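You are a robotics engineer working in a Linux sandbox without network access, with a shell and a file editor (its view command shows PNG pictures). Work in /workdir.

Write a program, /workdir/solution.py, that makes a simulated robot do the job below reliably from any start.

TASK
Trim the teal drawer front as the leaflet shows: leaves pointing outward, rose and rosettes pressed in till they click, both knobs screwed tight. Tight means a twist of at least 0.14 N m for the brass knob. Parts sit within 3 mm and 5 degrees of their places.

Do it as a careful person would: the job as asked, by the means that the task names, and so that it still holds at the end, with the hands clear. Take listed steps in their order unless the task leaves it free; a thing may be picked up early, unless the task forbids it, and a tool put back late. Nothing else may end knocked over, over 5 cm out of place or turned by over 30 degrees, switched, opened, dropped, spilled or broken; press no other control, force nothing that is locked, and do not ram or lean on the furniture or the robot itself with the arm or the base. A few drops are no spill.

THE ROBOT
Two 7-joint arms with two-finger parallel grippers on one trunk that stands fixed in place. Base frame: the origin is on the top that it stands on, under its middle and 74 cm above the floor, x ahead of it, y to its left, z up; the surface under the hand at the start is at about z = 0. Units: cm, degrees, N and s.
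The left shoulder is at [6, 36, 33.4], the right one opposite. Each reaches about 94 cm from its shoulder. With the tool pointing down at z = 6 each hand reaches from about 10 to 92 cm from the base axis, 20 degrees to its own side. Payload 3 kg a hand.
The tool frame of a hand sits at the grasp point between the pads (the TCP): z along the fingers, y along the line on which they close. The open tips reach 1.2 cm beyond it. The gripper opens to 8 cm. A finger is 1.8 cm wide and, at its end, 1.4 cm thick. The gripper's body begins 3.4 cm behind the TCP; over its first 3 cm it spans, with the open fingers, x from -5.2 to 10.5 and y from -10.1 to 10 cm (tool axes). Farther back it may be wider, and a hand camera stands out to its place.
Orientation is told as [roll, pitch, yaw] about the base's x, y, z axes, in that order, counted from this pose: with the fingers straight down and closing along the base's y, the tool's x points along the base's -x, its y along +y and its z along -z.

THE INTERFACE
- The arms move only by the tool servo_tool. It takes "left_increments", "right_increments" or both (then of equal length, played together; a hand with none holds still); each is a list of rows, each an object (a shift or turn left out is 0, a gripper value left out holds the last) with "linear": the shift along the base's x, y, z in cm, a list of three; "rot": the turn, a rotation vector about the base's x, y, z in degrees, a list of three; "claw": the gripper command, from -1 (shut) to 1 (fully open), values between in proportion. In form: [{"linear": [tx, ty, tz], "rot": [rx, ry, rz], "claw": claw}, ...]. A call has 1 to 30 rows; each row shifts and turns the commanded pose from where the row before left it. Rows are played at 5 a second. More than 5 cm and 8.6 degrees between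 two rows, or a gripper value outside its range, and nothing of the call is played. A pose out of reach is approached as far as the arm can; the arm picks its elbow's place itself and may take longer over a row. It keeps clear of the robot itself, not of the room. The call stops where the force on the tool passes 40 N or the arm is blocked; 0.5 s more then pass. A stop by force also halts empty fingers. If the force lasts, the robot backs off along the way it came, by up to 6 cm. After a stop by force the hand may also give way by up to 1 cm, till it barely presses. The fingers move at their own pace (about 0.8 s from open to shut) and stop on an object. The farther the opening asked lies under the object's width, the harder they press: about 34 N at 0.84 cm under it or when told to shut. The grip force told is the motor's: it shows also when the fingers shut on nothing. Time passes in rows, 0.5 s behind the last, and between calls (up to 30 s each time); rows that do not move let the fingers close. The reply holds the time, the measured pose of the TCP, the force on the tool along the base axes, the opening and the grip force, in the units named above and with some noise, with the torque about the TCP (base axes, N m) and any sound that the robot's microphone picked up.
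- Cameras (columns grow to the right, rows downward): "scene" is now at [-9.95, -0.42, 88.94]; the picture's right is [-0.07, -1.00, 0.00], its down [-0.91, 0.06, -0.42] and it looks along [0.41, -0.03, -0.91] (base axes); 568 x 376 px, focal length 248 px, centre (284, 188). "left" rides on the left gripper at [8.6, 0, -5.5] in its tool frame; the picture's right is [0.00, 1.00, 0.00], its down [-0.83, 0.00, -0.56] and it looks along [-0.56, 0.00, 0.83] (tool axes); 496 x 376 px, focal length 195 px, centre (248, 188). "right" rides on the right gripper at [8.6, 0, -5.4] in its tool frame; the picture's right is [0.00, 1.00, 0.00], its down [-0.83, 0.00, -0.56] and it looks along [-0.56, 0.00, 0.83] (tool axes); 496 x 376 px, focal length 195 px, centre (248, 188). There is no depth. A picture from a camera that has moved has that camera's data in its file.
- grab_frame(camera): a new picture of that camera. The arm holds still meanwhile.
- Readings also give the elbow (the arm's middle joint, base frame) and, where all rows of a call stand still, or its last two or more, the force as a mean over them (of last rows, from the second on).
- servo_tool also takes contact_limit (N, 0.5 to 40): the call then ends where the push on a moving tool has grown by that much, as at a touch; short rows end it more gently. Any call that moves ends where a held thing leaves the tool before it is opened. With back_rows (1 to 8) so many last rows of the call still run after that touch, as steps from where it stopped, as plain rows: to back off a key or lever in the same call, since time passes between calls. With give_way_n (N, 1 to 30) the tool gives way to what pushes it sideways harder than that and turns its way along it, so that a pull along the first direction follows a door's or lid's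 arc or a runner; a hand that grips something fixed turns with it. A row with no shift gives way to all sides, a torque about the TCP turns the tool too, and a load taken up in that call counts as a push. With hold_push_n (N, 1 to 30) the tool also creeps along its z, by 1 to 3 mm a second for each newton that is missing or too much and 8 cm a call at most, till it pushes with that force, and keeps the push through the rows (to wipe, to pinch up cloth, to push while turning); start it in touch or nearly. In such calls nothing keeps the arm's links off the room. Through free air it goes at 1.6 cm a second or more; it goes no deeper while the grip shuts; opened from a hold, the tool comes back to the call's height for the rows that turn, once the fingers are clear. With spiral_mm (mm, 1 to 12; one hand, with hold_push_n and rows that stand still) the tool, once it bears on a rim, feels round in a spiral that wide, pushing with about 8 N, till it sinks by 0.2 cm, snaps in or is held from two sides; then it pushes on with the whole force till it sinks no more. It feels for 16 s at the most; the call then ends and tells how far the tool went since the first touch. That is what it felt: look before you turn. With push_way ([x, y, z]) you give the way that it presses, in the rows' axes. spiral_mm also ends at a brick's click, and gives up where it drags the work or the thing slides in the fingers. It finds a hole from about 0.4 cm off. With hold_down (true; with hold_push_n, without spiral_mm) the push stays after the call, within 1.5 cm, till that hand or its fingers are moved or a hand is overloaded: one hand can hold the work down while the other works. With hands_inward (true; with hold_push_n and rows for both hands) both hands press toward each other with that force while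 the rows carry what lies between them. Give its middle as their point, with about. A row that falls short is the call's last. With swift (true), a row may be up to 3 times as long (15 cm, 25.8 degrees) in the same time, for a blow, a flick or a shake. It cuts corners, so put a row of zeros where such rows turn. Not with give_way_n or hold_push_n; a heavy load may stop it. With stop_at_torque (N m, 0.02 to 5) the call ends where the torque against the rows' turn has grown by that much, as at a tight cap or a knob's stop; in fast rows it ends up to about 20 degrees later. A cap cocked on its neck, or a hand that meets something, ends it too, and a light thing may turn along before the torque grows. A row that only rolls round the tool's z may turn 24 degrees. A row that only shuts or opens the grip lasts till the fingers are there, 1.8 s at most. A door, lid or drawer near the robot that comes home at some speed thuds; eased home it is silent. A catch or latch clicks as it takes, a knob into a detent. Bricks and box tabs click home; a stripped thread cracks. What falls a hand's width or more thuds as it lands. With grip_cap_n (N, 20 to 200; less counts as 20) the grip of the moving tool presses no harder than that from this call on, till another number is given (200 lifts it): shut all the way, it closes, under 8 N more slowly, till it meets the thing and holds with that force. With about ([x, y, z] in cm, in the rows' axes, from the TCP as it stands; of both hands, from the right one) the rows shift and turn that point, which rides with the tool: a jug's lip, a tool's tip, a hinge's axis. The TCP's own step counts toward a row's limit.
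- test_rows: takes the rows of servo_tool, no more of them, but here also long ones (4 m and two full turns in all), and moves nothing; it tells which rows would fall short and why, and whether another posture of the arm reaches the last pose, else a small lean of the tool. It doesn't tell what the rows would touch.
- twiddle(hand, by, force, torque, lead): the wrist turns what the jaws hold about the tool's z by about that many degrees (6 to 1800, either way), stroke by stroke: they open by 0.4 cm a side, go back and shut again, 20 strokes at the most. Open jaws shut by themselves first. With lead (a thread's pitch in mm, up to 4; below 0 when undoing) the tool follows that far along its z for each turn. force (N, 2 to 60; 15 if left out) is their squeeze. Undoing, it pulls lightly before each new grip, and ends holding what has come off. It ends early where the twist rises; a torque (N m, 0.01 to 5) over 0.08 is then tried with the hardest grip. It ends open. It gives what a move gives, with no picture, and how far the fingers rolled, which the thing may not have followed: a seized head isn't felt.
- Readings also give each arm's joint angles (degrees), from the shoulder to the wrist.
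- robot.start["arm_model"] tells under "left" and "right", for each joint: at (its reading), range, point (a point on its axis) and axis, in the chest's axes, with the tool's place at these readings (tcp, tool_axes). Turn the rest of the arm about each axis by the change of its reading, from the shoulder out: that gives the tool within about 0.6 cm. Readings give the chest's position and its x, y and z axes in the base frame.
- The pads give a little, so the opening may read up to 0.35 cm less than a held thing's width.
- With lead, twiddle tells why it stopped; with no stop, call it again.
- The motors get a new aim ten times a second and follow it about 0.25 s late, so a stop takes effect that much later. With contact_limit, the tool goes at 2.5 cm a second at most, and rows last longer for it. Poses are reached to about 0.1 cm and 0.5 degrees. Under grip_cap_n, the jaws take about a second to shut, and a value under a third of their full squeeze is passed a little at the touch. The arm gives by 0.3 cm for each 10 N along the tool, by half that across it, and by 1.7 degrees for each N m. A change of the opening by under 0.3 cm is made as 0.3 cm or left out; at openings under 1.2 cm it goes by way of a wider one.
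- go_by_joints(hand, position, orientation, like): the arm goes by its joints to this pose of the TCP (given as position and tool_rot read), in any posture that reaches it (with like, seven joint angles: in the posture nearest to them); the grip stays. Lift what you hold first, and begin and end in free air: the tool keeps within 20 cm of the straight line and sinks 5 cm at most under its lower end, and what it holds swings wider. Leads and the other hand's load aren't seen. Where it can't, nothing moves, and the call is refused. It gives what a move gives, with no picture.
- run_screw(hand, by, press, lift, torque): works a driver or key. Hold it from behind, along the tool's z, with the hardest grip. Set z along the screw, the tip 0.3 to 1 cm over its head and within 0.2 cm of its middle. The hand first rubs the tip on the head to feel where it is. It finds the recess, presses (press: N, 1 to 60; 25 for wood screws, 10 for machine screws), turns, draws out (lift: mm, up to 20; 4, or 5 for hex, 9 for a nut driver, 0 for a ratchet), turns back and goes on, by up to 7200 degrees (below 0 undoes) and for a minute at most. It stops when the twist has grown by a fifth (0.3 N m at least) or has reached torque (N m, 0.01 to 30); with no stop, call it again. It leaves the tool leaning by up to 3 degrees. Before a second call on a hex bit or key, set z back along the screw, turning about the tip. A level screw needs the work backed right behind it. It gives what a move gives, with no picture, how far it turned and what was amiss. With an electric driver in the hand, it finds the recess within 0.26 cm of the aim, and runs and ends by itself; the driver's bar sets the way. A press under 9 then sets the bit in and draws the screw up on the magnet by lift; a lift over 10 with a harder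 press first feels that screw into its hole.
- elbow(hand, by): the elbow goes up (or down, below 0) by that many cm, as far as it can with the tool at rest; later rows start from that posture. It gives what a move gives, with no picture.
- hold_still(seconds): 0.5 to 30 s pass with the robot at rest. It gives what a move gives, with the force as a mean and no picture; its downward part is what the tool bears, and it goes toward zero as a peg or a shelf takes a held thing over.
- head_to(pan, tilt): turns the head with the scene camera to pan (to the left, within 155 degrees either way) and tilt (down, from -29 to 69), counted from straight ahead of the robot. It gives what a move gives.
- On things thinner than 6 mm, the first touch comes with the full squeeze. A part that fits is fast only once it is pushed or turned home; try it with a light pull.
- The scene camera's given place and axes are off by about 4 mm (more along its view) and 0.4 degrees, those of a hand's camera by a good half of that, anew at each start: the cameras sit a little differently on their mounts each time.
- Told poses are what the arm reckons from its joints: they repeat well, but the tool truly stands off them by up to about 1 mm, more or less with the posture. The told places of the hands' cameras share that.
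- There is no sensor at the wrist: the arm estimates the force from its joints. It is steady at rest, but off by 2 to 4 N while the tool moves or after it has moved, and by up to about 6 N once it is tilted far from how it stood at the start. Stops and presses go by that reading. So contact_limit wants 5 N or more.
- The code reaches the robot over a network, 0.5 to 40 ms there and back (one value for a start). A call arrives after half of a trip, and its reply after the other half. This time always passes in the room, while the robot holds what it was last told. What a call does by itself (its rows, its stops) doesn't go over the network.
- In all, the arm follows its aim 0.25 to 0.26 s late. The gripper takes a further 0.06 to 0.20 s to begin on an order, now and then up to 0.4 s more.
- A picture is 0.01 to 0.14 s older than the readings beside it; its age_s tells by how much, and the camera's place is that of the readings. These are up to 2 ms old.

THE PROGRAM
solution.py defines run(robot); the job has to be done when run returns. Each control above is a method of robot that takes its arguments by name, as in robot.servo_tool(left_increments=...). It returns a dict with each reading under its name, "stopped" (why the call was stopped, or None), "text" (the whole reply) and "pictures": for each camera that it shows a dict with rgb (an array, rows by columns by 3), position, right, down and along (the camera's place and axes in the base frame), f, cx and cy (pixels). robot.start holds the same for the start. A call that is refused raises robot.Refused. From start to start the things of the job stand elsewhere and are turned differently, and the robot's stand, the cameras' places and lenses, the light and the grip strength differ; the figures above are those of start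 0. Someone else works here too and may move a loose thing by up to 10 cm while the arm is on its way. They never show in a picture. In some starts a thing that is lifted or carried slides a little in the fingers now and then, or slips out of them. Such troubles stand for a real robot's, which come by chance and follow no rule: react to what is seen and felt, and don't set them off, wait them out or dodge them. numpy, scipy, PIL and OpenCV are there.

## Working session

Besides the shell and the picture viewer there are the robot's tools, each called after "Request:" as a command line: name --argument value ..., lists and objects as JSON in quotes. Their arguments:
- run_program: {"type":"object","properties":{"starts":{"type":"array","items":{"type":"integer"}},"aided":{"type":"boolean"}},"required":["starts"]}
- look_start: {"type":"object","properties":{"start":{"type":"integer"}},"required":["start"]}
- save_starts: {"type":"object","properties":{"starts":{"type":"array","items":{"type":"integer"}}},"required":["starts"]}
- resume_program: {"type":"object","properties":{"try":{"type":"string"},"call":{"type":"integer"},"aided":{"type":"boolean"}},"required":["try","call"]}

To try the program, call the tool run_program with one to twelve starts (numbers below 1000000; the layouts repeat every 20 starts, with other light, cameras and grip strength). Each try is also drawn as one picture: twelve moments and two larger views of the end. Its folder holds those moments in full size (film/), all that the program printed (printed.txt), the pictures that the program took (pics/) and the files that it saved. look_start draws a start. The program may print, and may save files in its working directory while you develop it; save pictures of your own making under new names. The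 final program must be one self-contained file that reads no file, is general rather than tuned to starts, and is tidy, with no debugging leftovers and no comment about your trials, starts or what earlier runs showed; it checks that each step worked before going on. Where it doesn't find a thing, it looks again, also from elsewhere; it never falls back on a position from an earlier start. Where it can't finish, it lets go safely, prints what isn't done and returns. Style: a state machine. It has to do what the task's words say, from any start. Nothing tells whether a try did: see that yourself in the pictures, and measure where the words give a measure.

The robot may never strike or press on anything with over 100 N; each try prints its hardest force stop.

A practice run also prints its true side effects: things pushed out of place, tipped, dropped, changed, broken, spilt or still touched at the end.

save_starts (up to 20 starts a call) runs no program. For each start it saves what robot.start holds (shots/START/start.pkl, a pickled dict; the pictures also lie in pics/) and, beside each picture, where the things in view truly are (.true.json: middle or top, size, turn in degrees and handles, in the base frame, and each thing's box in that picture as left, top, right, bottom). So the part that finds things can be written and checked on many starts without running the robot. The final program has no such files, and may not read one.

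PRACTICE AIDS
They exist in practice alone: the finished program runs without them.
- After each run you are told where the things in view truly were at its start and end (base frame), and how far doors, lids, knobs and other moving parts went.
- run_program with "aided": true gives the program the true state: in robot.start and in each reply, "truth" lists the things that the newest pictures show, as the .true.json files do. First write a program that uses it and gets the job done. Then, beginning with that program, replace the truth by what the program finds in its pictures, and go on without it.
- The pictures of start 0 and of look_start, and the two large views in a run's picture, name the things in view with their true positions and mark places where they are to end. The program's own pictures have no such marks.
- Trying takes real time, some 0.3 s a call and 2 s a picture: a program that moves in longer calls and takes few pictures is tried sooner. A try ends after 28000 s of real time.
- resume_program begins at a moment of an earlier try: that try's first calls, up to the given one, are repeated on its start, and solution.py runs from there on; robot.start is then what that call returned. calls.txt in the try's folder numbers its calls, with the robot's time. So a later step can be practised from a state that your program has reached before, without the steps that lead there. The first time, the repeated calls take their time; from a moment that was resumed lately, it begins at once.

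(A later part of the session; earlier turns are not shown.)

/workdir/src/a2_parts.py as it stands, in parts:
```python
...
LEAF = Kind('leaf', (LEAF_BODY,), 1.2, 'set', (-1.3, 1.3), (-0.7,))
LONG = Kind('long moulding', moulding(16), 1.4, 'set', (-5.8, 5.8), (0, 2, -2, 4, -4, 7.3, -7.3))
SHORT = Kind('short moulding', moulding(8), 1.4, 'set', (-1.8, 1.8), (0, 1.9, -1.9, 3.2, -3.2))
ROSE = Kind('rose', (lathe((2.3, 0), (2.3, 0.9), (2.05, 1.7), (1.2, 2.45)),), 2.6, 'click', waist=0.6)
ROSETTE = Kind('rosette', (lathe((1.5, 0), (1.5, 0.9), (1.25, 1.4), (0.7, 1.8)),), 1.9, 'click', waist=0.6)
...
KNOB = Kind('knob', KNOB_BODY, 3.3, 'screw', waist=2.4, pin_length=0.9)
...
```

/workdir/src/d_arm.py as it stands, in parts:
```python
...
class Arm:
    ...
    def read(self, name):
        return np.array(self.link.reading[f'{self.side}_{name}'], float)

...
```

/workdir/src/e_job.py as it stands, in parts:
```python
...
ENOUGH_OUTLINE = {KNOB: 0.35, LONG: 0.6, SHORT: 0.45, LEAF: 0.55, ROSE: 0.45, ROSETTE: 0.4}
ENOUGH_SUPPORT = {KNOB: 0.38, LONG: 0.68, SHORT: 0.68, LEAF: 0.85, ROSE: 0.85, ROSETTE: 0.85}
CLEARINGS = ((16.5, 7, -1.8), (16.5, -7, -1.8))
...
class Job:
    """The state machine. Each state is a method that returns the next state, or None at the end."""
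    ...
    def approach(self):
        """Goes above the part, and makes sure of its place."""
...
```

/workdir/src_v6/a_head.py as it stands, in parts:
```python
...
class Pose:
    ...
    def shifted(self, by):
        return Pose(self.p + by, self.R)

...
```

```bash
cd /workdir; for s in 21 37; do echo == $s; grep -n "DROP\|FOUND\|EXAMINED\|TROUBLE\|^PLAN" runs/029_start$s/log.txt | awk '/DROP knob/{c++} c==1' | head -14 | cut -c1-240; done; grep -n "picture" runs/029_start21/log.txt | awk -F: '$1>1040' | head -14 | tr '\n' ' '
```

```text
== 21
1004:DROP knob [ 2.3 -3.4  9.7]
1016:FOUND [(0.31, [29.9, -8.3, 5.0]), (0.3, [29.5, -8.4, 5.1]), (0.3, [28.6, -8.5, 5.0])]
1028:EXAMINED 4 [(0.33, [28.91, -9.35, 4.64], 75), (0.31, [28.98, -8.71, 5.8], 178)] ('TRUTH', [29.0, -9.4, 4.6], -34.0, 78, [2.1, 7.1])
1039:EXAMINED 4 [(0.34, [28.98, -8.84, 5.52], 180), (0.33, [28.81, -9.35, 4.53], 79)] ('TRUTH', [29.0, -9.4, 4.6], -34.0, 78, [2.1, 7.1])
1058:EXAMINED 4 [] 
1075:EXAMINED 4 [(-0.15, [24.38, 23.17, 9.03], 153), (-0.24, [25.31, 15.29, 7.54], 112)] ('TRUTH', [29.0, -9.4, 4.6], -34.0, 78, [2.1, 7.1])
1076:EXAMINED 0 [] 
1090:EXAMINED 4 [(-0.15, [24.57, 17.52, 8.1], 24), (-0.21, [27.59, 17.57, 5.3], 121)] ('TRUTH', [29.0, -9.4, 4.6], -34.0, 78, [2.1, 7.1])
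1113:EXAMINED 4 [(0.06, [32.47, -42.21, 3.99], 64), (-0.07, [22.04, -45.7, 5.58], 143)] ('TRUTH', [26.0, -22.6, 5.1], -90.0, 0, [3.0, 7.2])
1134:EXAMINED 4 [(-0.09, [32.74, 4.99, 8.17], 24), (-0.12, [33.44, 8.08, 8.79], 109)] ('TRUTH', [29.0, -9.4, 4.6], -34.0, 78, [2.1, 7.1])
1147:EXAMINED 4 [(0.26, [34.04, -35.15, 4.82], 179), (0.26, [34.07, -35.28, 3.79], 72)] ('TRUTH', [26.0, -22.6, 5.1], -90.0, 0, [3.0, 7.2])
1148:TROUBLE examine knob12 Trouble('a knob is nowhere to be seen')
1161:FOUND [(0.33, [29.7, -8.3, 5.2]), (0.33, [29.8, -8.3, 5.2]), (0.32, [29.8, -8.3, 5.4])]
1173:EXAMINED 4 [(0.34, [28.91, -9.33, 4.7], 75), (0.33, [28.92, -9.42, 4.73], 79)] ('TRUTH', [29.0, -9.4, 4.6], -34.0, 78, [2.1, 7.1])
== 37
2663:DROP knob [  5.9 -17.    8.4]
2674:FOUND [(0.3, [50.6, -8.1, 2.8]), (0.29, [50.6, -7.9, 3.1]), (0.29, [50.4, -8.1, 3.5])]
2684:EXAMINED 2 [(0.56, [49.83, -8.49, 2.82], 45), (0.56, [50.75, -8.44, 3.25], 139)] ('TRUTH', [50.2, -8.4, 2.7], -31.0, 86, [0.4, 4.9])
2686:PLAN knob10 left [49.25 -9.12  1.97] [ 1.05 -0.42  2.82] yaw 31 lean 27 w 3.0 second None tray  berth [42.6 -9.5  2.4] cpu 1138
2694:TROUBLE grasp knob10 Trouble('the fingers missed the knob')
2707:FOUND [(0.2, [50.2, -8.7, 3.2]), (0.19, [50.0, -8.8, 3.2]), (0.19, [50.4, -8.8, 3.3])]
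2723:EXAMINED 4 [(0.49, [49.74, -8.58, 2.72], 110), (0.43, [50.51, -8.64, 2.42], 68)] ('TRUTH', [50.0, -8.7, 2.3], -118.0, 107, [-0.3, 4.9])
2725:PLAN knob10 right [48.62 -8.71  3.12] [ 0.53 -0.    1.32] yaw -174 lean -44 w 3.0 second (3.0, array([0. , 0. , 2.6])) tray  berth [ 35.4 -26.5   2.7] cpu 1155
2738:TROUBLE grasp knob10 Trouble('the fingers missed the knob')
2753:FOUND [(0.17, [50.4, -8.5, 3.0]), (0.16, [50.3, -8.7, 3.1]), (0.15, [50.3, -8.7, 3.0])]
2769:EXAMINED 4 [(0.35, [49.86, -8.54, 2.87], 122), (0.34, [50.47, -7.84, 3.29], 140)] ('TRUTH', [50.3, -8.5, 2.2], -131.0, 125, [-0.7, 5.1])
2782:EXAMINED 2 [(0.59, [50.07, -8.43, 3.57], 143), (0.55, [49.98, -8.37, 3.34], 135)] ('TRUTH', [50.3, -8.5, 2.2], -131.0, 125, [-0.7, 5.1])
2784:PLAN knob10 left [49.36 -8.58  4.53] [-0.14 -0.    1.21] yaw -168 lean -44 w 3.0 second (3.0, array([0. , 0. , 2.6])) tray  berth [ 35.4 -26.5   2.7] cpu 1170
2792:TROUBLE grasp knob10 Trouble('the fingers missed the knob')
1042:857   picture p146_knob12 1047:862   picture p147_knob12 1052:867   picture p148_knob12 1057:872   picture p149_knob12 1061:875   picture p150_knob12 1066:880   picture p151_knob12 1072:886   picture p152_knob12 1074:888   picture p153_knob12 1078:890   picture p154_knob12 1083:895   picture p155_knob12 1087:899   picture p156_knob12 1089:901   picture p157_knob12 1094:905   picture p158_knob12 1100:911   picture p159_knob12 
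```

```bash
cd /workdir; cat src/d2_plan.py
```

```text
# ---------------------------------------------------------------- planning

JAW_ROOM = 1.3
SHUT = -JAW_ROOM
HAND_BODY = boxes((-1.9, 1.9, -10.1, 10.1, -7, -3.4), (-2.6, 2.6, -10.1, 10.1, -11.5, -7),
                  (-5.3, -2, -1.7, 1.7, -8.1, -4.4), (7.5, 10.6, -1.2, 1.2, -8, -5.2), (2, 8, -0.6, 0.6, -9.8, -7),
                  (-4.6, 4.6, -9.3, 4.6, -20, -11))
PAD_SPOTS = np.array([(x, 0, z) for x in (0, 0.5, -0.5) for z in (0.2, 0.55, 0.9, 1.05, 1.2)])
PAD_COSTS = 0.4 * PAD_SPOTS[:, 2] + 0.5 * np.abs(PAD_SPOTS[:, 0]) + 3 * np.maximum(PAD_SPOTS[:, 2] - 0.9, 0)
MEETING_PLACE = np.array([40.0, 0, 22])


def hand_boxes(width):
    """The room that the hand needs to close on something this wide, in the tool's frame and with margins."""
    inner, opened = width / 2 + 0.3, (width + JAW_ROOM) / 2
    finger = boxes((-1.15, 1.15, inner, opened + 1.65, -0.8, FINGERTIP + 0.14),
                   (-1.35, 1.35, inner + 0.3, opened + 3, -3.4, -0.6))
    return np.vstack([finger, np.sort(finger * [1, -1, 1], axis=1), HAND_BODY + [[-0.6], [0.6]]])


def lattice(corners):
    """Points that fill boxes, closely along the boxes' short sides."""
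    return np.vstack([list(product(*[np.linspace(a, b, int((b - a) / 2) + 3) for a, b in box.T])) for box in corners])


def cheapest(options, limit=25):
    """(cost, result) of the cheapest option, or (inf, None) if none stays under the limit.

    An option is a generator that yields the terms of its cost, the quick ones first, and returns its result.
    """
    heap = [(0.0, 0, number, option) for number, option in enumerate(options)]
    while heap and heap[0][0] < limit:
        cost, depth, number, option = heapq.heappop(heap)
        try:
            heapq.heappush(heap, (cost + next(option), depth - 1, number, option))
        except StopIteration as end:
            return cost, end.value
    return np.inf, None


@dataclass
class Hold:
    """How an arm holds a part: the tool's pose in the part's frame, and the width between the jaws."""
    arm: Arm
    grip: Pose
    width: float

    def load(self, kind):
        return self.grip.inverse()(kind.corners)

    def hover(self, kind, pose):
        return self.arm.bench.above(pose @ self.grip, self.load(kind))


@dataclass
class Plan:
    """How a part gets from its start to a berth, maybe handed over to a second hold at a meeting pose."""
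    part: Part
    start: Pose
    hold: Hold
    berth: Pose = None
    second: Hold = None
    meeting: Pose = None
    to_seat: bool = False
    in_place: bool = False
    to_open: bool = False
    on_top: bool = False
    doubted: bool = False


class Planner:
    """Chooses arms, holds and berths among the parts on the bench, and shuns the tool poses that have failed."""

    def __init__(self, arms, bench):
        self.arms, self.bench = arms, bench
        self.failures = []
        self.hands, self.known = {}, {}

    def hand(self, width):
        if width not in self.hands:
            self.hands[width] = hand_boxes(width), lattice(hand_boxes(width))
        return self.hands[width]

    def holds(self, kind, pose, arms, leans):
        """(cost, hold) for the ways in which the arms may take a part that lies so."""
        for (middle, line, width), side in product(kind.pinches(pose.R[2]), (1, -1)):
            x, y, z = pose.R @ line * side
            yaw, slope = np.degrees([np.arctan2(-x, y), np.arcsin(np.clip(z, -1, 1))])
            roll = np.clip(slope, -12, 12)
            cost = 0.05 * abs(roll) + ((slope - roll) / 5) ** 2 + 0.4 * abs(middle[0])
            cost += 2 * (line[0] == 1 and kind is LEAF)
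            for lean, arm in product(leans, arms) if abs(slope) < 26 else ():
                yield cost + 0.05 * abs(lean), Hold(arm, Pose(middle, pose.R.T @ tool_frame(yaw, lean, roll)), width)

    def crowding(self, part, pose, hold):
        """By how much the hand comes too near the bench or the parts, for each spot of the pads on the part."""
        tool = pose @ hold.grip
        corners, filling = self.hand(hold.width)
        clutter = [other.pose(other.kind.shell) for other in self.bench.parts if other is not part]
        clutter = tool.inverse()(np.vstack(clutter + [pose(part.kind.shell)]))
        clutter = clutter[np.linalg.norm(clutter, axis=1) < 14]
        clutter = clutter[box_gaps(clutter, corners).min(0) < 1.3]
        filling = filling[self.bench.gap(tool(filling)) < 1.3]
        gaps = (box_gaps(clutter + PAD_SPOTS[:, None], corners).min((0, 2), initial=0),
                self.bench.gap(tool(filling - PAD_SPOTS[:, None])).min(1, initial=0))
        return -np.minimum(*gaps)

    def fitted(self, part, hold, *poses):
        """(cost, hold) with the best spot of the pads on the part, for a hand that has to fit at these poses."""
        costs = PAD_COSTS + 20 * np.abs(PAD_SPOTS[:, 0]) * (part.kind is KNOB)
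        costs += 15 * sum(self.crowding(part, pose, hold) for pose in poses)
        return costs.min(), Hold(hold.arm, hold.grip.shifted(-hold.grip.R @ PAD_SPOTS[costs.argmin()]), hold.width)

    def station(self, arm, hover, work):
        """(cost, posture) of the best posture at hover that leads on to work."""
        key = arm.side, *np.round(np.r_[hover.p / 2, work.p / 0.7, 20 * work.R.ravel()])
            strain, posture = next(iter(arm.chain.stations(hover, work)), (np.inf, None))
            self.known[key] = max(0, strain - 1.3) if strain < WORST_STRAIN else np.inf, posture
        failed = sum(arm is other and np.linalg.norm(work.p - tool.p) < 1.5 and np.linalg.norm(work.turn_to(tool)) < 20
                     for other, tool in self.failures)
        return self.known[key][0] + 3 * failed, self.known[key][1]

    def standing(self, kind, hold, pose):
        return self.station(hold.arm, hold.hover(kind, pose), pose @ hold.grip)

    def carrying(self, cost, part, hold, berth):
        slant = np.degrees(np.arccos(np.clip(-(berth @ hold.grip).R[2, 2], -1, 1)))
        yield cost + 0.05 * slant + max(0, slant - 50)
        cost, hold = self.fitted(part, hold, part.pose, berth)
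        yield cost
        yield self.standing(part.kind, hold, berth)[0]
        cost, posture = self.standing(part.kind, hold, part.pose)
        yield cost
        path = hold.arm.chain.follow(posture, hold.hover(part.kind, berth), berth @ hold.grip)
        yield np.clip(hold.arm.chain.effort(path) - cost - 2.5, 0, 1.5)
        return Plan(part, part.pose, hold, berth)

    def direct(self, parts, berths, arms, leans):
        """The options of one arm taking one of the parts to one of the berths."""
        for part in parts:
            for (cost, hold), berth in product(self.holds(part.kind, part.pose, arms, leans), berths):
                yield self.carrying(cost, part, hold, berth)

    def clash(self, first, second):
        """By how much two hands on one part get in each other's way, also while one of them comes or goes."""
        worst = 0
        for a, b in ((first, second), (second, first)):
            for back in (0, 1.5, 3):
                gaps = box_gaps((a.grip.inverse() @ b.grip.backed(back))(self.hand(b.width)[1]), self.hand(a.width)[0])
                worst = max(worst, -gaps.min())
        return worst

    def meeting(self, first, second, roll):
        """The option of meeting with the hands side by side, the part turned by roll about the line between them."""
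        a, b = first.grip.R, second.grip.R
        across = unit(a[:, 2] - b[:, 2])
        down = a[:, 2] + b[:, 2] - 0.2 * a[:, 0]
        down = unit(down - (down @ across) * across)
        way = np.array([0, -first.arm.sign, 0])
        level = np.array([way, -UP, np.cross(way, -UP)]).T @ [across, down, np.cross(across, down)]
        pose = Pose(MEETING_PLACE, turned([0, roll, 0]) @ level)
        yield abs(roll) / 90
        given, taken = pose @ first.grip, pose @ second.grip
        cost, posture = self.station(first.arm, given, given.backed(7))
        yield cost
        cost = self.station(second.arm, taken.backed(12), taken)[0]
        yield cost
        beside = copy(second.arm.chain)
        beside.obstacles = [MAST] + first.arm.chain.limbs(posture)
        strain = next(iter(beside.stations(taken.backed(12), taken)), [np.inf])[0]
        yield max(0, strain - cost - 4) if strain < WORST_STRAIN - 2 else np.inf
        return pose

    def receiving(self, first, part, cost, hold, berth):
        yield cost
        yield 20 * self.clash(first, hold)
        yield self.standing(part.kind, hold, berth)[0]
        cost, meeting = cheapest(self.meeting(first, hold, roll) for roll in (0, 30, -30, 70, -70, 120, -120, 180))
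        yield cost
        return Plan(part, part.pose, first, berth, hold, meeting)

    def passing(self, cost, part, hold, seconds):
        yield cost
        cost, hold = self.fitted(part, hold, part.pose)
        yield cost
        yield self.standing(part.kind, hold, part.pose)[0]
        options = (self.receiving(hold, part, *second) for second in seconds if second[1].arm is not hold.arm)
        cost, plan = cheapest(options, 10)
        yield cost
        return plan

    def relayed(self, part, berths, leans):
        """The options of one arm picking a part up as it lies, and the other taking it over to set it upright."""
        seconds = []
        for berth in berths:
            for cost, hold in self.holds(part.kind, berth, self.arms[:1], (0, 15, -15, 25, -25)):
                crowding, hold = self.fitted(part, hold, berth)
                seconds += [(cost + crowding, replace(hold, arm=arm), berth) for arm in self.arms]
        for cost, hold in self.holds(part.kind, part.pose, self.arms, leans):
            yield self.passing(cost, part, hold, seconds)

    def fingering(self, part, way, arm, yaw, on_top):
        """The option of setting the shut fingertips behind a part or on its top, and moving it along this way."""
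        heading, shell = unit(way[-1].p - way[0].p), part.pose(part.kind.shell)
        turn = tool_frame(np.degrees(np.arctan2(heading[1], heading[0])) + yaw)
        if on_top:
            top = shell[np.argmax(shell[:, 2] - 0.3 * np.linalg.norm(shell - part.centre, axis=1))]
            hold = Hold(arm, part.pose.inverse() @ Pose(top + FINGERTIP * UP, turn), SHUT)
            cost = 6 + 15 * max(self.crowding(part, pose, hold)[0] for pose in way)
        else:
            behind = ((part.centre - shell) @ heading).max() + (1.9 if yaw % 180 else 1.4)
            spot = np.r_[(part.centre - behind * heading)[:2], part.pose(part.kind.body)[:, 2].max() - 0.3]
            cost, hold = self.fitted(part, Hold(arm, part.pose.inverse() @ Pose(spot, turn), SHUT), *way)
        yield cost
        yield self.standing(part.kind, hold, way[0])[0]
        yield self.standing(part.kind, hold, way[-1])[0]
        return Plan(part, part.pose, hold, way[-1], on_top=on_top)

    def shoving(self, part, shift):
        way = [part.pose.shifted(share * shift) for share in np.linspace(0, 1, 7)]
        room = np.minimum([self.bench.room(part, pose) for pose in way], [0, 0.4])
        yield 0.2 * np.linalg.norm(shift) - 0.1 * shift[0] + 10 * np.maximum(room[0] - room.min(0) - 0.1, 0).sum()
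        end = way[-1].raised(-max(0, self.bench.room(part, way[-1])[0]))
        holds = self.holds(part.kind, end, self.arms[:1], (0, 30, -30))
        costs = sorted(cost + self.fitted(part, hold, end)[0] for cost, hold in holds)
        yield np.mean(costs[:4]) - 1.5 if costs else 4
        manners = product(self.arms, (0, 90, 180, 270), (False, True))
        cost, plan = cheapest(self.fingering(part, way, *manner) for manner in manners)
        yield cost
        return plan

    def shoved(self, part):
        """The options of pushing a part to a place with more room round it."""
        headings = [self.bench.front.yaw + turn for turn in range(0, 360, 30)] + [part.pose.yaw, part.pose.yaw + 180]
        for heading, length in product(headings, (3, 5, 8, 11, 15)):
            yield self.shoving(part, length * spin(heading)[:, 0])
```

```bash
cd /workdir; cat > dev/sup.py <<'E'
import glob,re,sys,ast,numpy as np
rows={}
for f in sorted(glob.glob('runs/0[12][0-9]_*/log.txt')):
    if int(f[5:8])<int(sys.argv[1]): continue
    tag=''
    for l in open(f):
        if l.startswith('PLAN'): tag=re.sub(r'\d','',l.split()[1])
        if l.startswith('DROP'): tag=l.split()[1]
        m=re.match(r"EXAMINED (\d) (\[.*\]) \('TRUTH', (\[.*?\]), (\S+), (\d+),",l)
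        if m:
            fits=ast.literal_eval(m[2]); t=ast.literal_eval(m[3])
            if fits:
                d=np.linalg.norm(np.array(fits[0][1])-t); rows.setdefault(tag,[]).append((fits[0][0],d<2,abs(fits[0][2]-int(m[5])),t[2],f[5:16],fits[0][1]))
for k,r in rows.items():
    tr=sorted(x[0] for x in r if x[1]); fa=sorted((x[0] for x in r if not x[1]),reverse=True)
    print(k,'true',len(tr),tr[:16],'false',len(fa),fa[:12])
print([(x[0],x[2],x[3]) for x in sorted(rows['knob']) if x[1]])
E
python3 dev/sup.py 18
```

```text
Traceback (most recent call last):
  File "/workdir/dev/sup.py", line 11, in <module>
    fits=ast.literal_eval(m[2]); t=ast.literal_eval(m[3])
ValueError: malformed node or string on line 1: <ast.Call object at 0x7fba3430d810>
```

```bash
cd /workdir; sed -i 's/fits=ast.literal_eval(m\[2\]); t=ast.literal_eval(m\[3\])/fits=eval(m[2]); t=eval(m[3])/' dev/sup.py; python3 dev/sup.py 20
```

```text
leaf true 50 [1.11, 1.18, 1.19, np.float64(1.25), 1.27, 1.27, 1.29, 1.32, 1.33, 1.33, 1.33, 1.34, 1.34, 1.34, 1.34, 1.35] false 2 [0.65, 0.63]
rose true 13 [1.01, 1.11, 1.22, 1.27, 1.34, np.float64(1.39), 1.41, 1.42, 1.42, 1.42, 1.46, 1.49, 1.51] false 0 []
long true 89 [0.72, 0.74, np.float64(0.81), 0.89, 0.9, 0.9, 0.92, 0.93, 0.93, 0.93, 0.93, 0.94, 0.95, 0.95, np.float64(0.96), 0.96] false 0 []
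rosette true 26 [0.98, 1.04, 1.07, 1.15, 1.19, 1.2, 1.25, 1.28, 1.34, 1.36, 1.38, 1.4, 1.42, 1.44, 1.45, 1.47] false 167 [0.97, 0.92, 0.92, 0.92, 0.91, 0.91, 0.9, 0.9, 0.9, 0.9, 0.89, 0.89]
short true 72 [0.81, 0.82, 0.83, 0.87, 0.88, 0.97, 0.99, 1.01, 1.01, 1.02, 1.02, 1.03, 1.03, 1.04, 1.04, 1.05] false 37 [1.31, 1.29, 1.29, 1.26, 1.24, 1.24, 1.24, 1.24, 1.24, 1.23, 1.22, 1.21]
knob true 48 [0.03, 0.33, 0.33, 0.33, 0.34, 0.34, 0.34, 0.34, 0.34, 0.35, 0.35, 0.35, 0.35, 0.37, 0.39, 0.39] false 27 [0.38, 0.36, 0.27, 0.27, 0.26, 0.25, 0.11, 0.1, 0.06, 0.03, 0.02, 0.02]
[(0.03, 0, 3.9), (0.33, 3, 4.6), (0.33, 3, 4.6), (0.33, 5, 4.6), (0.34, 0, 4.6), (0.34, 3, 4.6), (0.34, 5, 4.6), (0.34, 14, 2.2), (0.34, 102, 4.6), (0.35, 3, 2.2), (0.35, 3, 4.6), (0.35, 30, 2.2), (0.35, 30, 2.2), (0.37, 1, 4.6), (0.39, 1, 4.6), (0.39, 101, 4.6), (0.4, 1, 4.6), (0.4, 2, 4.6), (0.4, 2, 4.6), (0.4, 8, 4.6), (0.41, 1, 4.6), (0.41, 2, 2.2), (0.41, 2, 4.6), (0.46, 2, 3.0), (0.47, 0, 2.8), (0.47, 4, 3.0), (0.49, 3, 2.3), (0.49, 9, 2.7), (0.5, 1, 5.4), (0.5, 5, 3.9), (0.51, 3, 3.9), (0.52, 1, 5.4), (0.53, 1, 2.8), (0.53, 4, 3.8), (0.56, 3, 4.0), (0.56, 41, 2.7), (0.57, 0, 5.4), (0.58, 18, 2.2), (0.58, 25, 2.2), (0.59, 18, 2.2), (0.61, 7, 2.8), (0.62, 0, 2.8), (0.63, 0, 2.8), (0.64, 0, 3.9), (0.65, 0, 2.8), (0.65, 1, 2.8), (0.66, 2, 2.8), (0.68, 1, 5.4)]
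```

```bash
cd /workdir; cat dev/slip.py; cat dev/mkx.sh; cat src/d_arm.py
```

```text
# ---- harness: lets parts fall on purpose so that the recovery gets practised
RNG = [None]; DROPPED = set(); CHANCE = {ROSE: .8, LEAF: .75, ROSETTE: .35, LONG: .7, SHORT: .7, KNOB: .85}
_carry, _insert, _approach, _hand_over = Job.carry, Job.insert, Job.approach, Job.hand_over
def carry(self):
    if RNG[0] is None: RNG[0] = np.random.default_rng(int(abs(self.link.robot.start['pictures']['scene']['position'][0]) * 1e4) + SEED)
    rng, plan = RNG[0], self.plan; step = id(self.todo[0]); kind = plan.part.kind
    if step not in DROPPED and plan.to_seat:
        DROPPED.add(step)
        if rng.random() < CHANCE[kind]:
            arm, hold = self.arm, plan.hold
            a, b = arm.pose, hold.hover(kind, plan.berth)
            for _ in range(30):
                at = a.toward(b, rng.uniform(0.15, 1)).shifted([rng.normal() * 2 + 1.5, rng.normal() * 2, rng.uniform(0.5, 2)])
                at = Pose(at.p, turned(rng.normal(size=3) * [9, 9, 9]) @ at.R)
                if arm.chain.effort(arm.chain.follow(arm.posture, at)) < 10: break
            lead = unit(b.p - a.p) * rng.choice([1.5, 2.5])
            arm.move(at.shifted(-lead), 2.5); arm.load = arm.load[:0]
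            arm.servo([{'linear': floats(lead), 'claw': 1.0}, {'linear': floats(lead)}], may_stop=True)
            note('DROP', kind.name, self.bench.front.inverse()(at.p).round(1))
            raise Trouble('dev drop')
    return _carry(self)
def held(self, tag, hold):
    hold.arm.look(); kind = self.plan.part.kind; pose = hold.arm.pose @ hold.grip.inverse()
    c = pose(np.array([-.25 * (kind is LEAF), 0, (kind.height - kind.pin_length) / 2]))
    note(tag, c.round(2), round(pose.yaw), round(np.degrees(np.arccos(min(1, pose.R[2, 2])))), truth(kind, c))
def insert(self):
    if self.plan.part not in self.homes: held(self, 'HELD', self.plan.hold)
    return _insert(self)
def hand_over(self):
    held(self, 'LIFTED', self.plan.hold)
    return _hand_over(self)
def approach(self):
    p = self.plan
    if p.part.kind is KNOB and p.to_seat and id(self.todo[0]) in DROPPED:
        note('SKIP knob'); self.todo.pop(0); self.troubles = 0
        return self.choose
    return _approach(self)
def fasten(self, f=Job.fasten):
    if self.plan.part.kind is KNOB:
        note('SKIP twiddle'); self.arm.withdraw(4); self.bench.loose.remove(self.plan.part); self.bench.seated.append(self.todo.pop(0))
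        return self.choose
    return f(self)
Job.carry, Job.insert, Job.approach, Job.hand_over, Job.fasten = carry, insert, approach, hand_over, fasten
SEED = 2
cd /workdir; cat src/a_head.py src/a2_parts.py src/b_kin.py src/c_vision.py src/c2_parts.py $(ls src/c3*.py 2>/dev/null) src/d_arm.py src/d2_plan.py src/e_job.py dev/dbg.py "$@" > solution.py
python3 -c "import ast;ast.parse(open('/workdir/solution.py').read())"
# ---------------------------------------------------------------- moving

WORST_STRAIN = 12


class Link:
    """The robot, with its newest readings."""

    def __init__(self, robot):
        self.robot = robot
        self.reading = robot.start
        self.snaps = 0

    def call(self, control, **arguments):
        reply = getattr(self.robot, control)(**arguments)
        if 'left_position' in reply:
            self.reading = reply
        self.snaps += 'snap' in reply['text'].partition('heard')[2].split('\n')[0]
        return reply

    def picture(self, camera):
        return self.call('grab_frame', camera=camera)['pictures'][camera]


class Arm:
    """One arm with its gripper and hand camera."""

    LIFTS = ((0, 0), (0, -8), (-8, -8), (-16, 0), (0, -16), (-8, -16), (-20, -10), (-8, -28))

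    def __init__(self, link, side, bench):
        self.link, self.side, self.bench = link, side, bench
        self.sign = 1 if side == 'left' else -1
        start = link.robot.start
        self.chain = Chain(start['arm_model'][side], np.array(start['chest position']), bench)
        self.camera = self.pose.inverse() @ camera_pose(start['pictures'][side])
        self.rest = Pose(np.array([34.0, 42 * self.sign, 52]), TOOL_DOWN)
        self.rest_posture = self.chain.stations(self.rest, self.rest)[0][1]
        self.mount, self.bias = np.zeros(6), np.zeros(3)
        self.load, self.gripped = np.empty((0, 3)), 0.0
        self.aim = self.rest

    def read(self, name):
        return np.array(self.link.reading[f'{self.side}_{name}'], float)

    @property
    def pose(self):
        turn = Rot.from_euler('xyz', self.read('tool_rot'), degrees=True)
        return Pose(self.read('position'), turn.as_matrix() @ TOOL_DOWN)

    @property
    def posture(self):
        return self.read('joint angles')

    def near(self, goal, distance, angle):
        return np.linalg.norm(goal.p - self.pose.p) < distance and np.linalg.norm(self.pose.turn_to(goal)) < angle

    def look(self):
        return View(self.link.picture(self.side), self.mount, self.bias)

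    def facing(self, spot, turn, distance):
        """The tool pose with this turn whose camera has a spot, that far away, in the clear part of its picture."""
        return Pose(spot - turn @ self.camera(distance * unit(np.array([0, -0.3, 1]))), turn)

    def order(self, control, may_stop=False, **arguments):
        """Makes a call that moves the arm, and returns its reply."""
        reply = self.link.call(control, **arguments)
        empty = self.read('finger_gap') < self.gripped - 0.6 or 'left the tool' in (reply['stopped'] or '')
        if len(self.load) and empty:
            self.load = self.load[:0]
            raise Trouble(f'the part slipped out of the {self.side} hand')
        if reply['stopped'] and not may_stop:
            raise Trouble(f"the {self.side} arm was stopped: {reply['stopped']}")
        return reply

    def servo(self, rows, **options):
        for first in range(0, len(rows), 30):
            reply = self.order('servo_tool', **{f'{self.side}_increments': rows[first:first + 30]}, **options)
            if reply['stopped']:
                break
        return reply

    def move(self, goal, stride=1.0, share=1.0, **options):
        """Straight toward goal, by stride cm a row."""
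        shift, turn = share * (goal.p - self.pose.p), share * self.pose.turn_to(goal)
        count = int(max(np.linalg.norm(shift) / stride, np.linalg.norm(turn) / 6)) + 1
        return self.servo([{'linear': floats(shift / count), 'rot': floats(turn / count)}] * count, **options)

    def settle(self, goal, stride=1.0):
        """Straight and exactly to goal, through free air."""
        self.move(goal, stride)
        self.trim(goal)

    def trim(self, goal):
        """Corrects what the arm has left over on its way to goal."""
        for _ in range(2):
            if not self.near(goal, 0.07, 0.45):
                self.move(goal, share=0.5)
        if not self.near(goal, 0.4, 2):
            raise Trouble(f'the {self.side} arm falls short of {np.round(goal.p)}')

    def touch(self, goal, stride=0.1, force=6):
        """Slowly toward goal; tells whether something stopped the tool."""
        return bool(self.move(goal, stride, contact_limit=force, may_stop=True)['stopped'])

    def press(self, force):
        """Pushes down on what the tool touches, till that pushes back with this force."""
        self.touch(self.pose.raised(-2), 0.1, force)

    def spiral(self, millimetres):
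        """Feels round for a hole under the held part's pin."""
        self.servo([{}] * 3, hold_push_n=10, push_way=[0, 0, -1], spiral_mm=millimetres, may_stop=True)

    def jaws(self, opening):
        """Sets the gripper's opening, and returns the one that it reaches."""
        if opening:
            self.load = self.load[:0]
        self.servo([{'claw': float(np.clip(opening / 4 - 1, -1, 1))}], may_stop=True)
        return float(self.read('finger_gap'))

    def withdraw(self, opening):
        """Lets go, and backs out till the hand is above the parts."""
        out = UP if self.pose.R[2, 2] < -0.6 else -self.pose.R[:, 2]
        for wider in (0, 0.8, 2):
            self.jaws(opening + wider)
            if not self.touch(self.pose.shifted(2 * out), 0.5, 15):
                break
        else:
            raise Trouble(f'the {self.side} hand does not come free')
        self.move(self.pose.shifted(out * max(3, self.bench.above(self.pose, self.load).p[2] - self.pose.p[2])))

    def hazard(self, way):
        """By how much a joint path comes nearer than its ends to the things on the bench or to the robot itself."""
        path = np.vstack([np.linspace(a, b, int(np.abs(b - a).max() / 8) + 2) for a, b in zip(way, way[1:])])
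        corners = np.array([self.chain.forward(q)[0](np.vstack([HAND_CORNERS, self.load])) for q in path])
        margins = (corners[..., 2].min(1) - self.bench.ceiling,
                   self.bench.gap(corners).min(1) - 3,
                   np.array([self.chain.clearance(q) for q in path]) - 2)
        return sum(max(0, min(0, m[0], m[-1]) - 0.3 - m.min()) for m in margins)

    def routes(self, stations):
        """Joint paths to the given postures, straight or arched upward, the best first."""
        here, found = self.posture, []
        for strain, there in stations:
            for rank, (shoulder, elbow) in enumerate(self.LIFTS):
                lift, lead = np.array([0, shoulder, 0, elbow, 0, 0, 0]), 0.15 * (there - here)
                way = [here, here + lift + lead, there + lift - lead, there] if rank else [here, there]
                cost = strain + 5 * self.hazard(way) + np.abs(there - here).max() / 200 + 0.1 * rank
                found.append((cost, way))
        return [way for _, way in sorted(found, key=lambda route: route[0])]

    def bent(self, way):
        """The joint path with its inner postures varied till it is free of hazard, and what hazard is left."""
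        least, rng = self.hazard(way), np.random.default_rng(0)
        inner = way[1:-1] or list(np.linspace(way[0], way[-1], 4)[1:-1])
        for _ in range(300):
            if least == 0:
                break
            steps = rng.normal(0, 9, (len(inner), 7)) * (rng.random(7) < 0.4)
            trial = list(np.clip(inner + steps, self.chain.low + 3, self.chain.high - 3))
            hazard = self.hazard([way[0], *trial, way[-1]])
            if hazard < least - 0.01 or hazard == 0:
                least, inner, way = hazard, trial, [way[0], *trial, way[-1]]
        return way, least

    def hop(self, there, goal=None):
        """By the joints to a posture, in halves where the tool would swing wide or the move is refused."""
        here = self.posture
        halfway, span = (here + there) / 2, np.abs(there - here).max()
        goal = goal or self.chain.forward(there)[0]
        if np.linalg.norm(self.chain.forward(halfway)[0].p - (self.pose.p + goal.p) / 2) < 8:
            angles = Rot.from_matrix(goal.R @ TOOL_DOWN).as_euler('xyz', degrees=True)
            try:
                self.order('go_by_joints', hand=self.side, position=floats(goal.p), orientation=floats(angles),
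                           like=floats(there))
                return True
            except self.link.robot.Refused:
                if span < 8:
                    return False
        return self.hop(halfway) and np.abs(self.posture - halfway).max() < 0.45 * span and self.hop(there, goal)

    def porch(self, pose):
        """The pose moved away from the other arm's column, near which joint moves are refused."""
        outward = (pose.p - self.chain.shoulder * [1, -1, 1]) * [1, 1, 0]
        return pose.shifted(unit(outward) * max(0, 29 - np.linalg.norm(outward)))

    def glide(self, hover, work, strain):
        """Straight to hover, if that way is free and ends in a posture not much worse than the best one."""
        path = self.chain.follow(self.posture, hover)
        onward = path and self.chain.follow(path[-1], work)
        if not onward or self.hazard(path) or self.chain.effort(path + onward) > strain + 3:
            return False
        self.move(hover, 2.5, may_stop=True)
        return self.near(hover, 0.5, 3) and bool(self.chain.follow(self.posture, work))

    def travel(self, hover, work):
        """Through free air above the things to hover, in a posture that leads straight on to work."""
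        self.aim = work
        stations = [station for station in self.chain.stations(hover, work) if station[0] < WORST_STRAIN]
        if not stations:
            raise Trouble(f'the {self.side} arm does not reach {np.round(work.p)}')
        if len(self.load) and self.glide(hover, work, stations[0][0]):
            return
        if not self.near(self.porch(self.pose), 1, 1):
            self.move(self.porch(self.pose), 2.5)
        ways_in = [(strain, self.chain.follow(q, self.porch(hover))) for strain, q in stations]
        goal = self.porch(hover) if all(path for _, path in ways_in) else hover
        stations = stations if goal is hover else [(strain, path[-1]) for strain, path in ways_in]
        for choice in range(3):
            way, hazard = self.bent(self.routes(stations)[choice])
            if hazard < 2 and all(self.hop(q) for q in way[1:-1]) and self.hop(way[-1], goal):
                if not self.near(hover, 0.5, 3):
                    self.move(hover, 2.5)
                return
            if self.glide(hover, work, stations[0][0]):
                return
        raise Trouble(f'the {self.side} arm finds no way to {np.round(hover.p)}')

    def park(self):
        if not self.near(self.rest, 3, 10):
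            self.travel(self.rest, self.rest)
```

```bash
cd /workdir; cp -r src src_v7; sed -i 's/ENOUGH_SUPPORT = {KNOB: 0.38,/ENOUGH_SUPPORT = {KNOB: 0.3,/' src/e_job.py; grep -n "^ENOUGH_SUPPORT" src/e_job.py
python3 - <<'E'
s=open('dev/slip.py').read()
s=s.replace("CHANCE = {ROSE: .8, LEAF: .75, ROSETTE: .35, LONG: .7, SHORT: .7, KNOB: .85}","CHANCE = {ROSE: 0, LEAF: 0, ROSETTE: 0, LONG: 0, SHORT: 0, KNOB: 1}")
s=s.replace("rng.uniform(0.15, 1)).shifted([rng.normal() * 2 + 1.5, rng.normal() * 2, rng.uniform(0.5, 2)])","rng.uniform(0.4, 1)).shifted([rng.normal() * 1, rng.normal() * 1, rng.uniform(0, 1)])").replace("[9, 9, 9]","[5, 5, 5]")
i=s.index("def approach(self):"); s=s[:i]+"Job.carry, Job.insert, Job.hand_over = carry, insert, hand_over\nSEED = 5\n"
open('dev/slipk.py','w').write(s)
E
bash dev/mkx.sh dev/slipk.py
```

```text
9:ENOUGH_SUPPORT = {KNOB: 0.3, LONG: 0.68, SHORT: 0.68, LEAF: 0.85, ROSE: 0.85, ROSETTE: 0.85}
```

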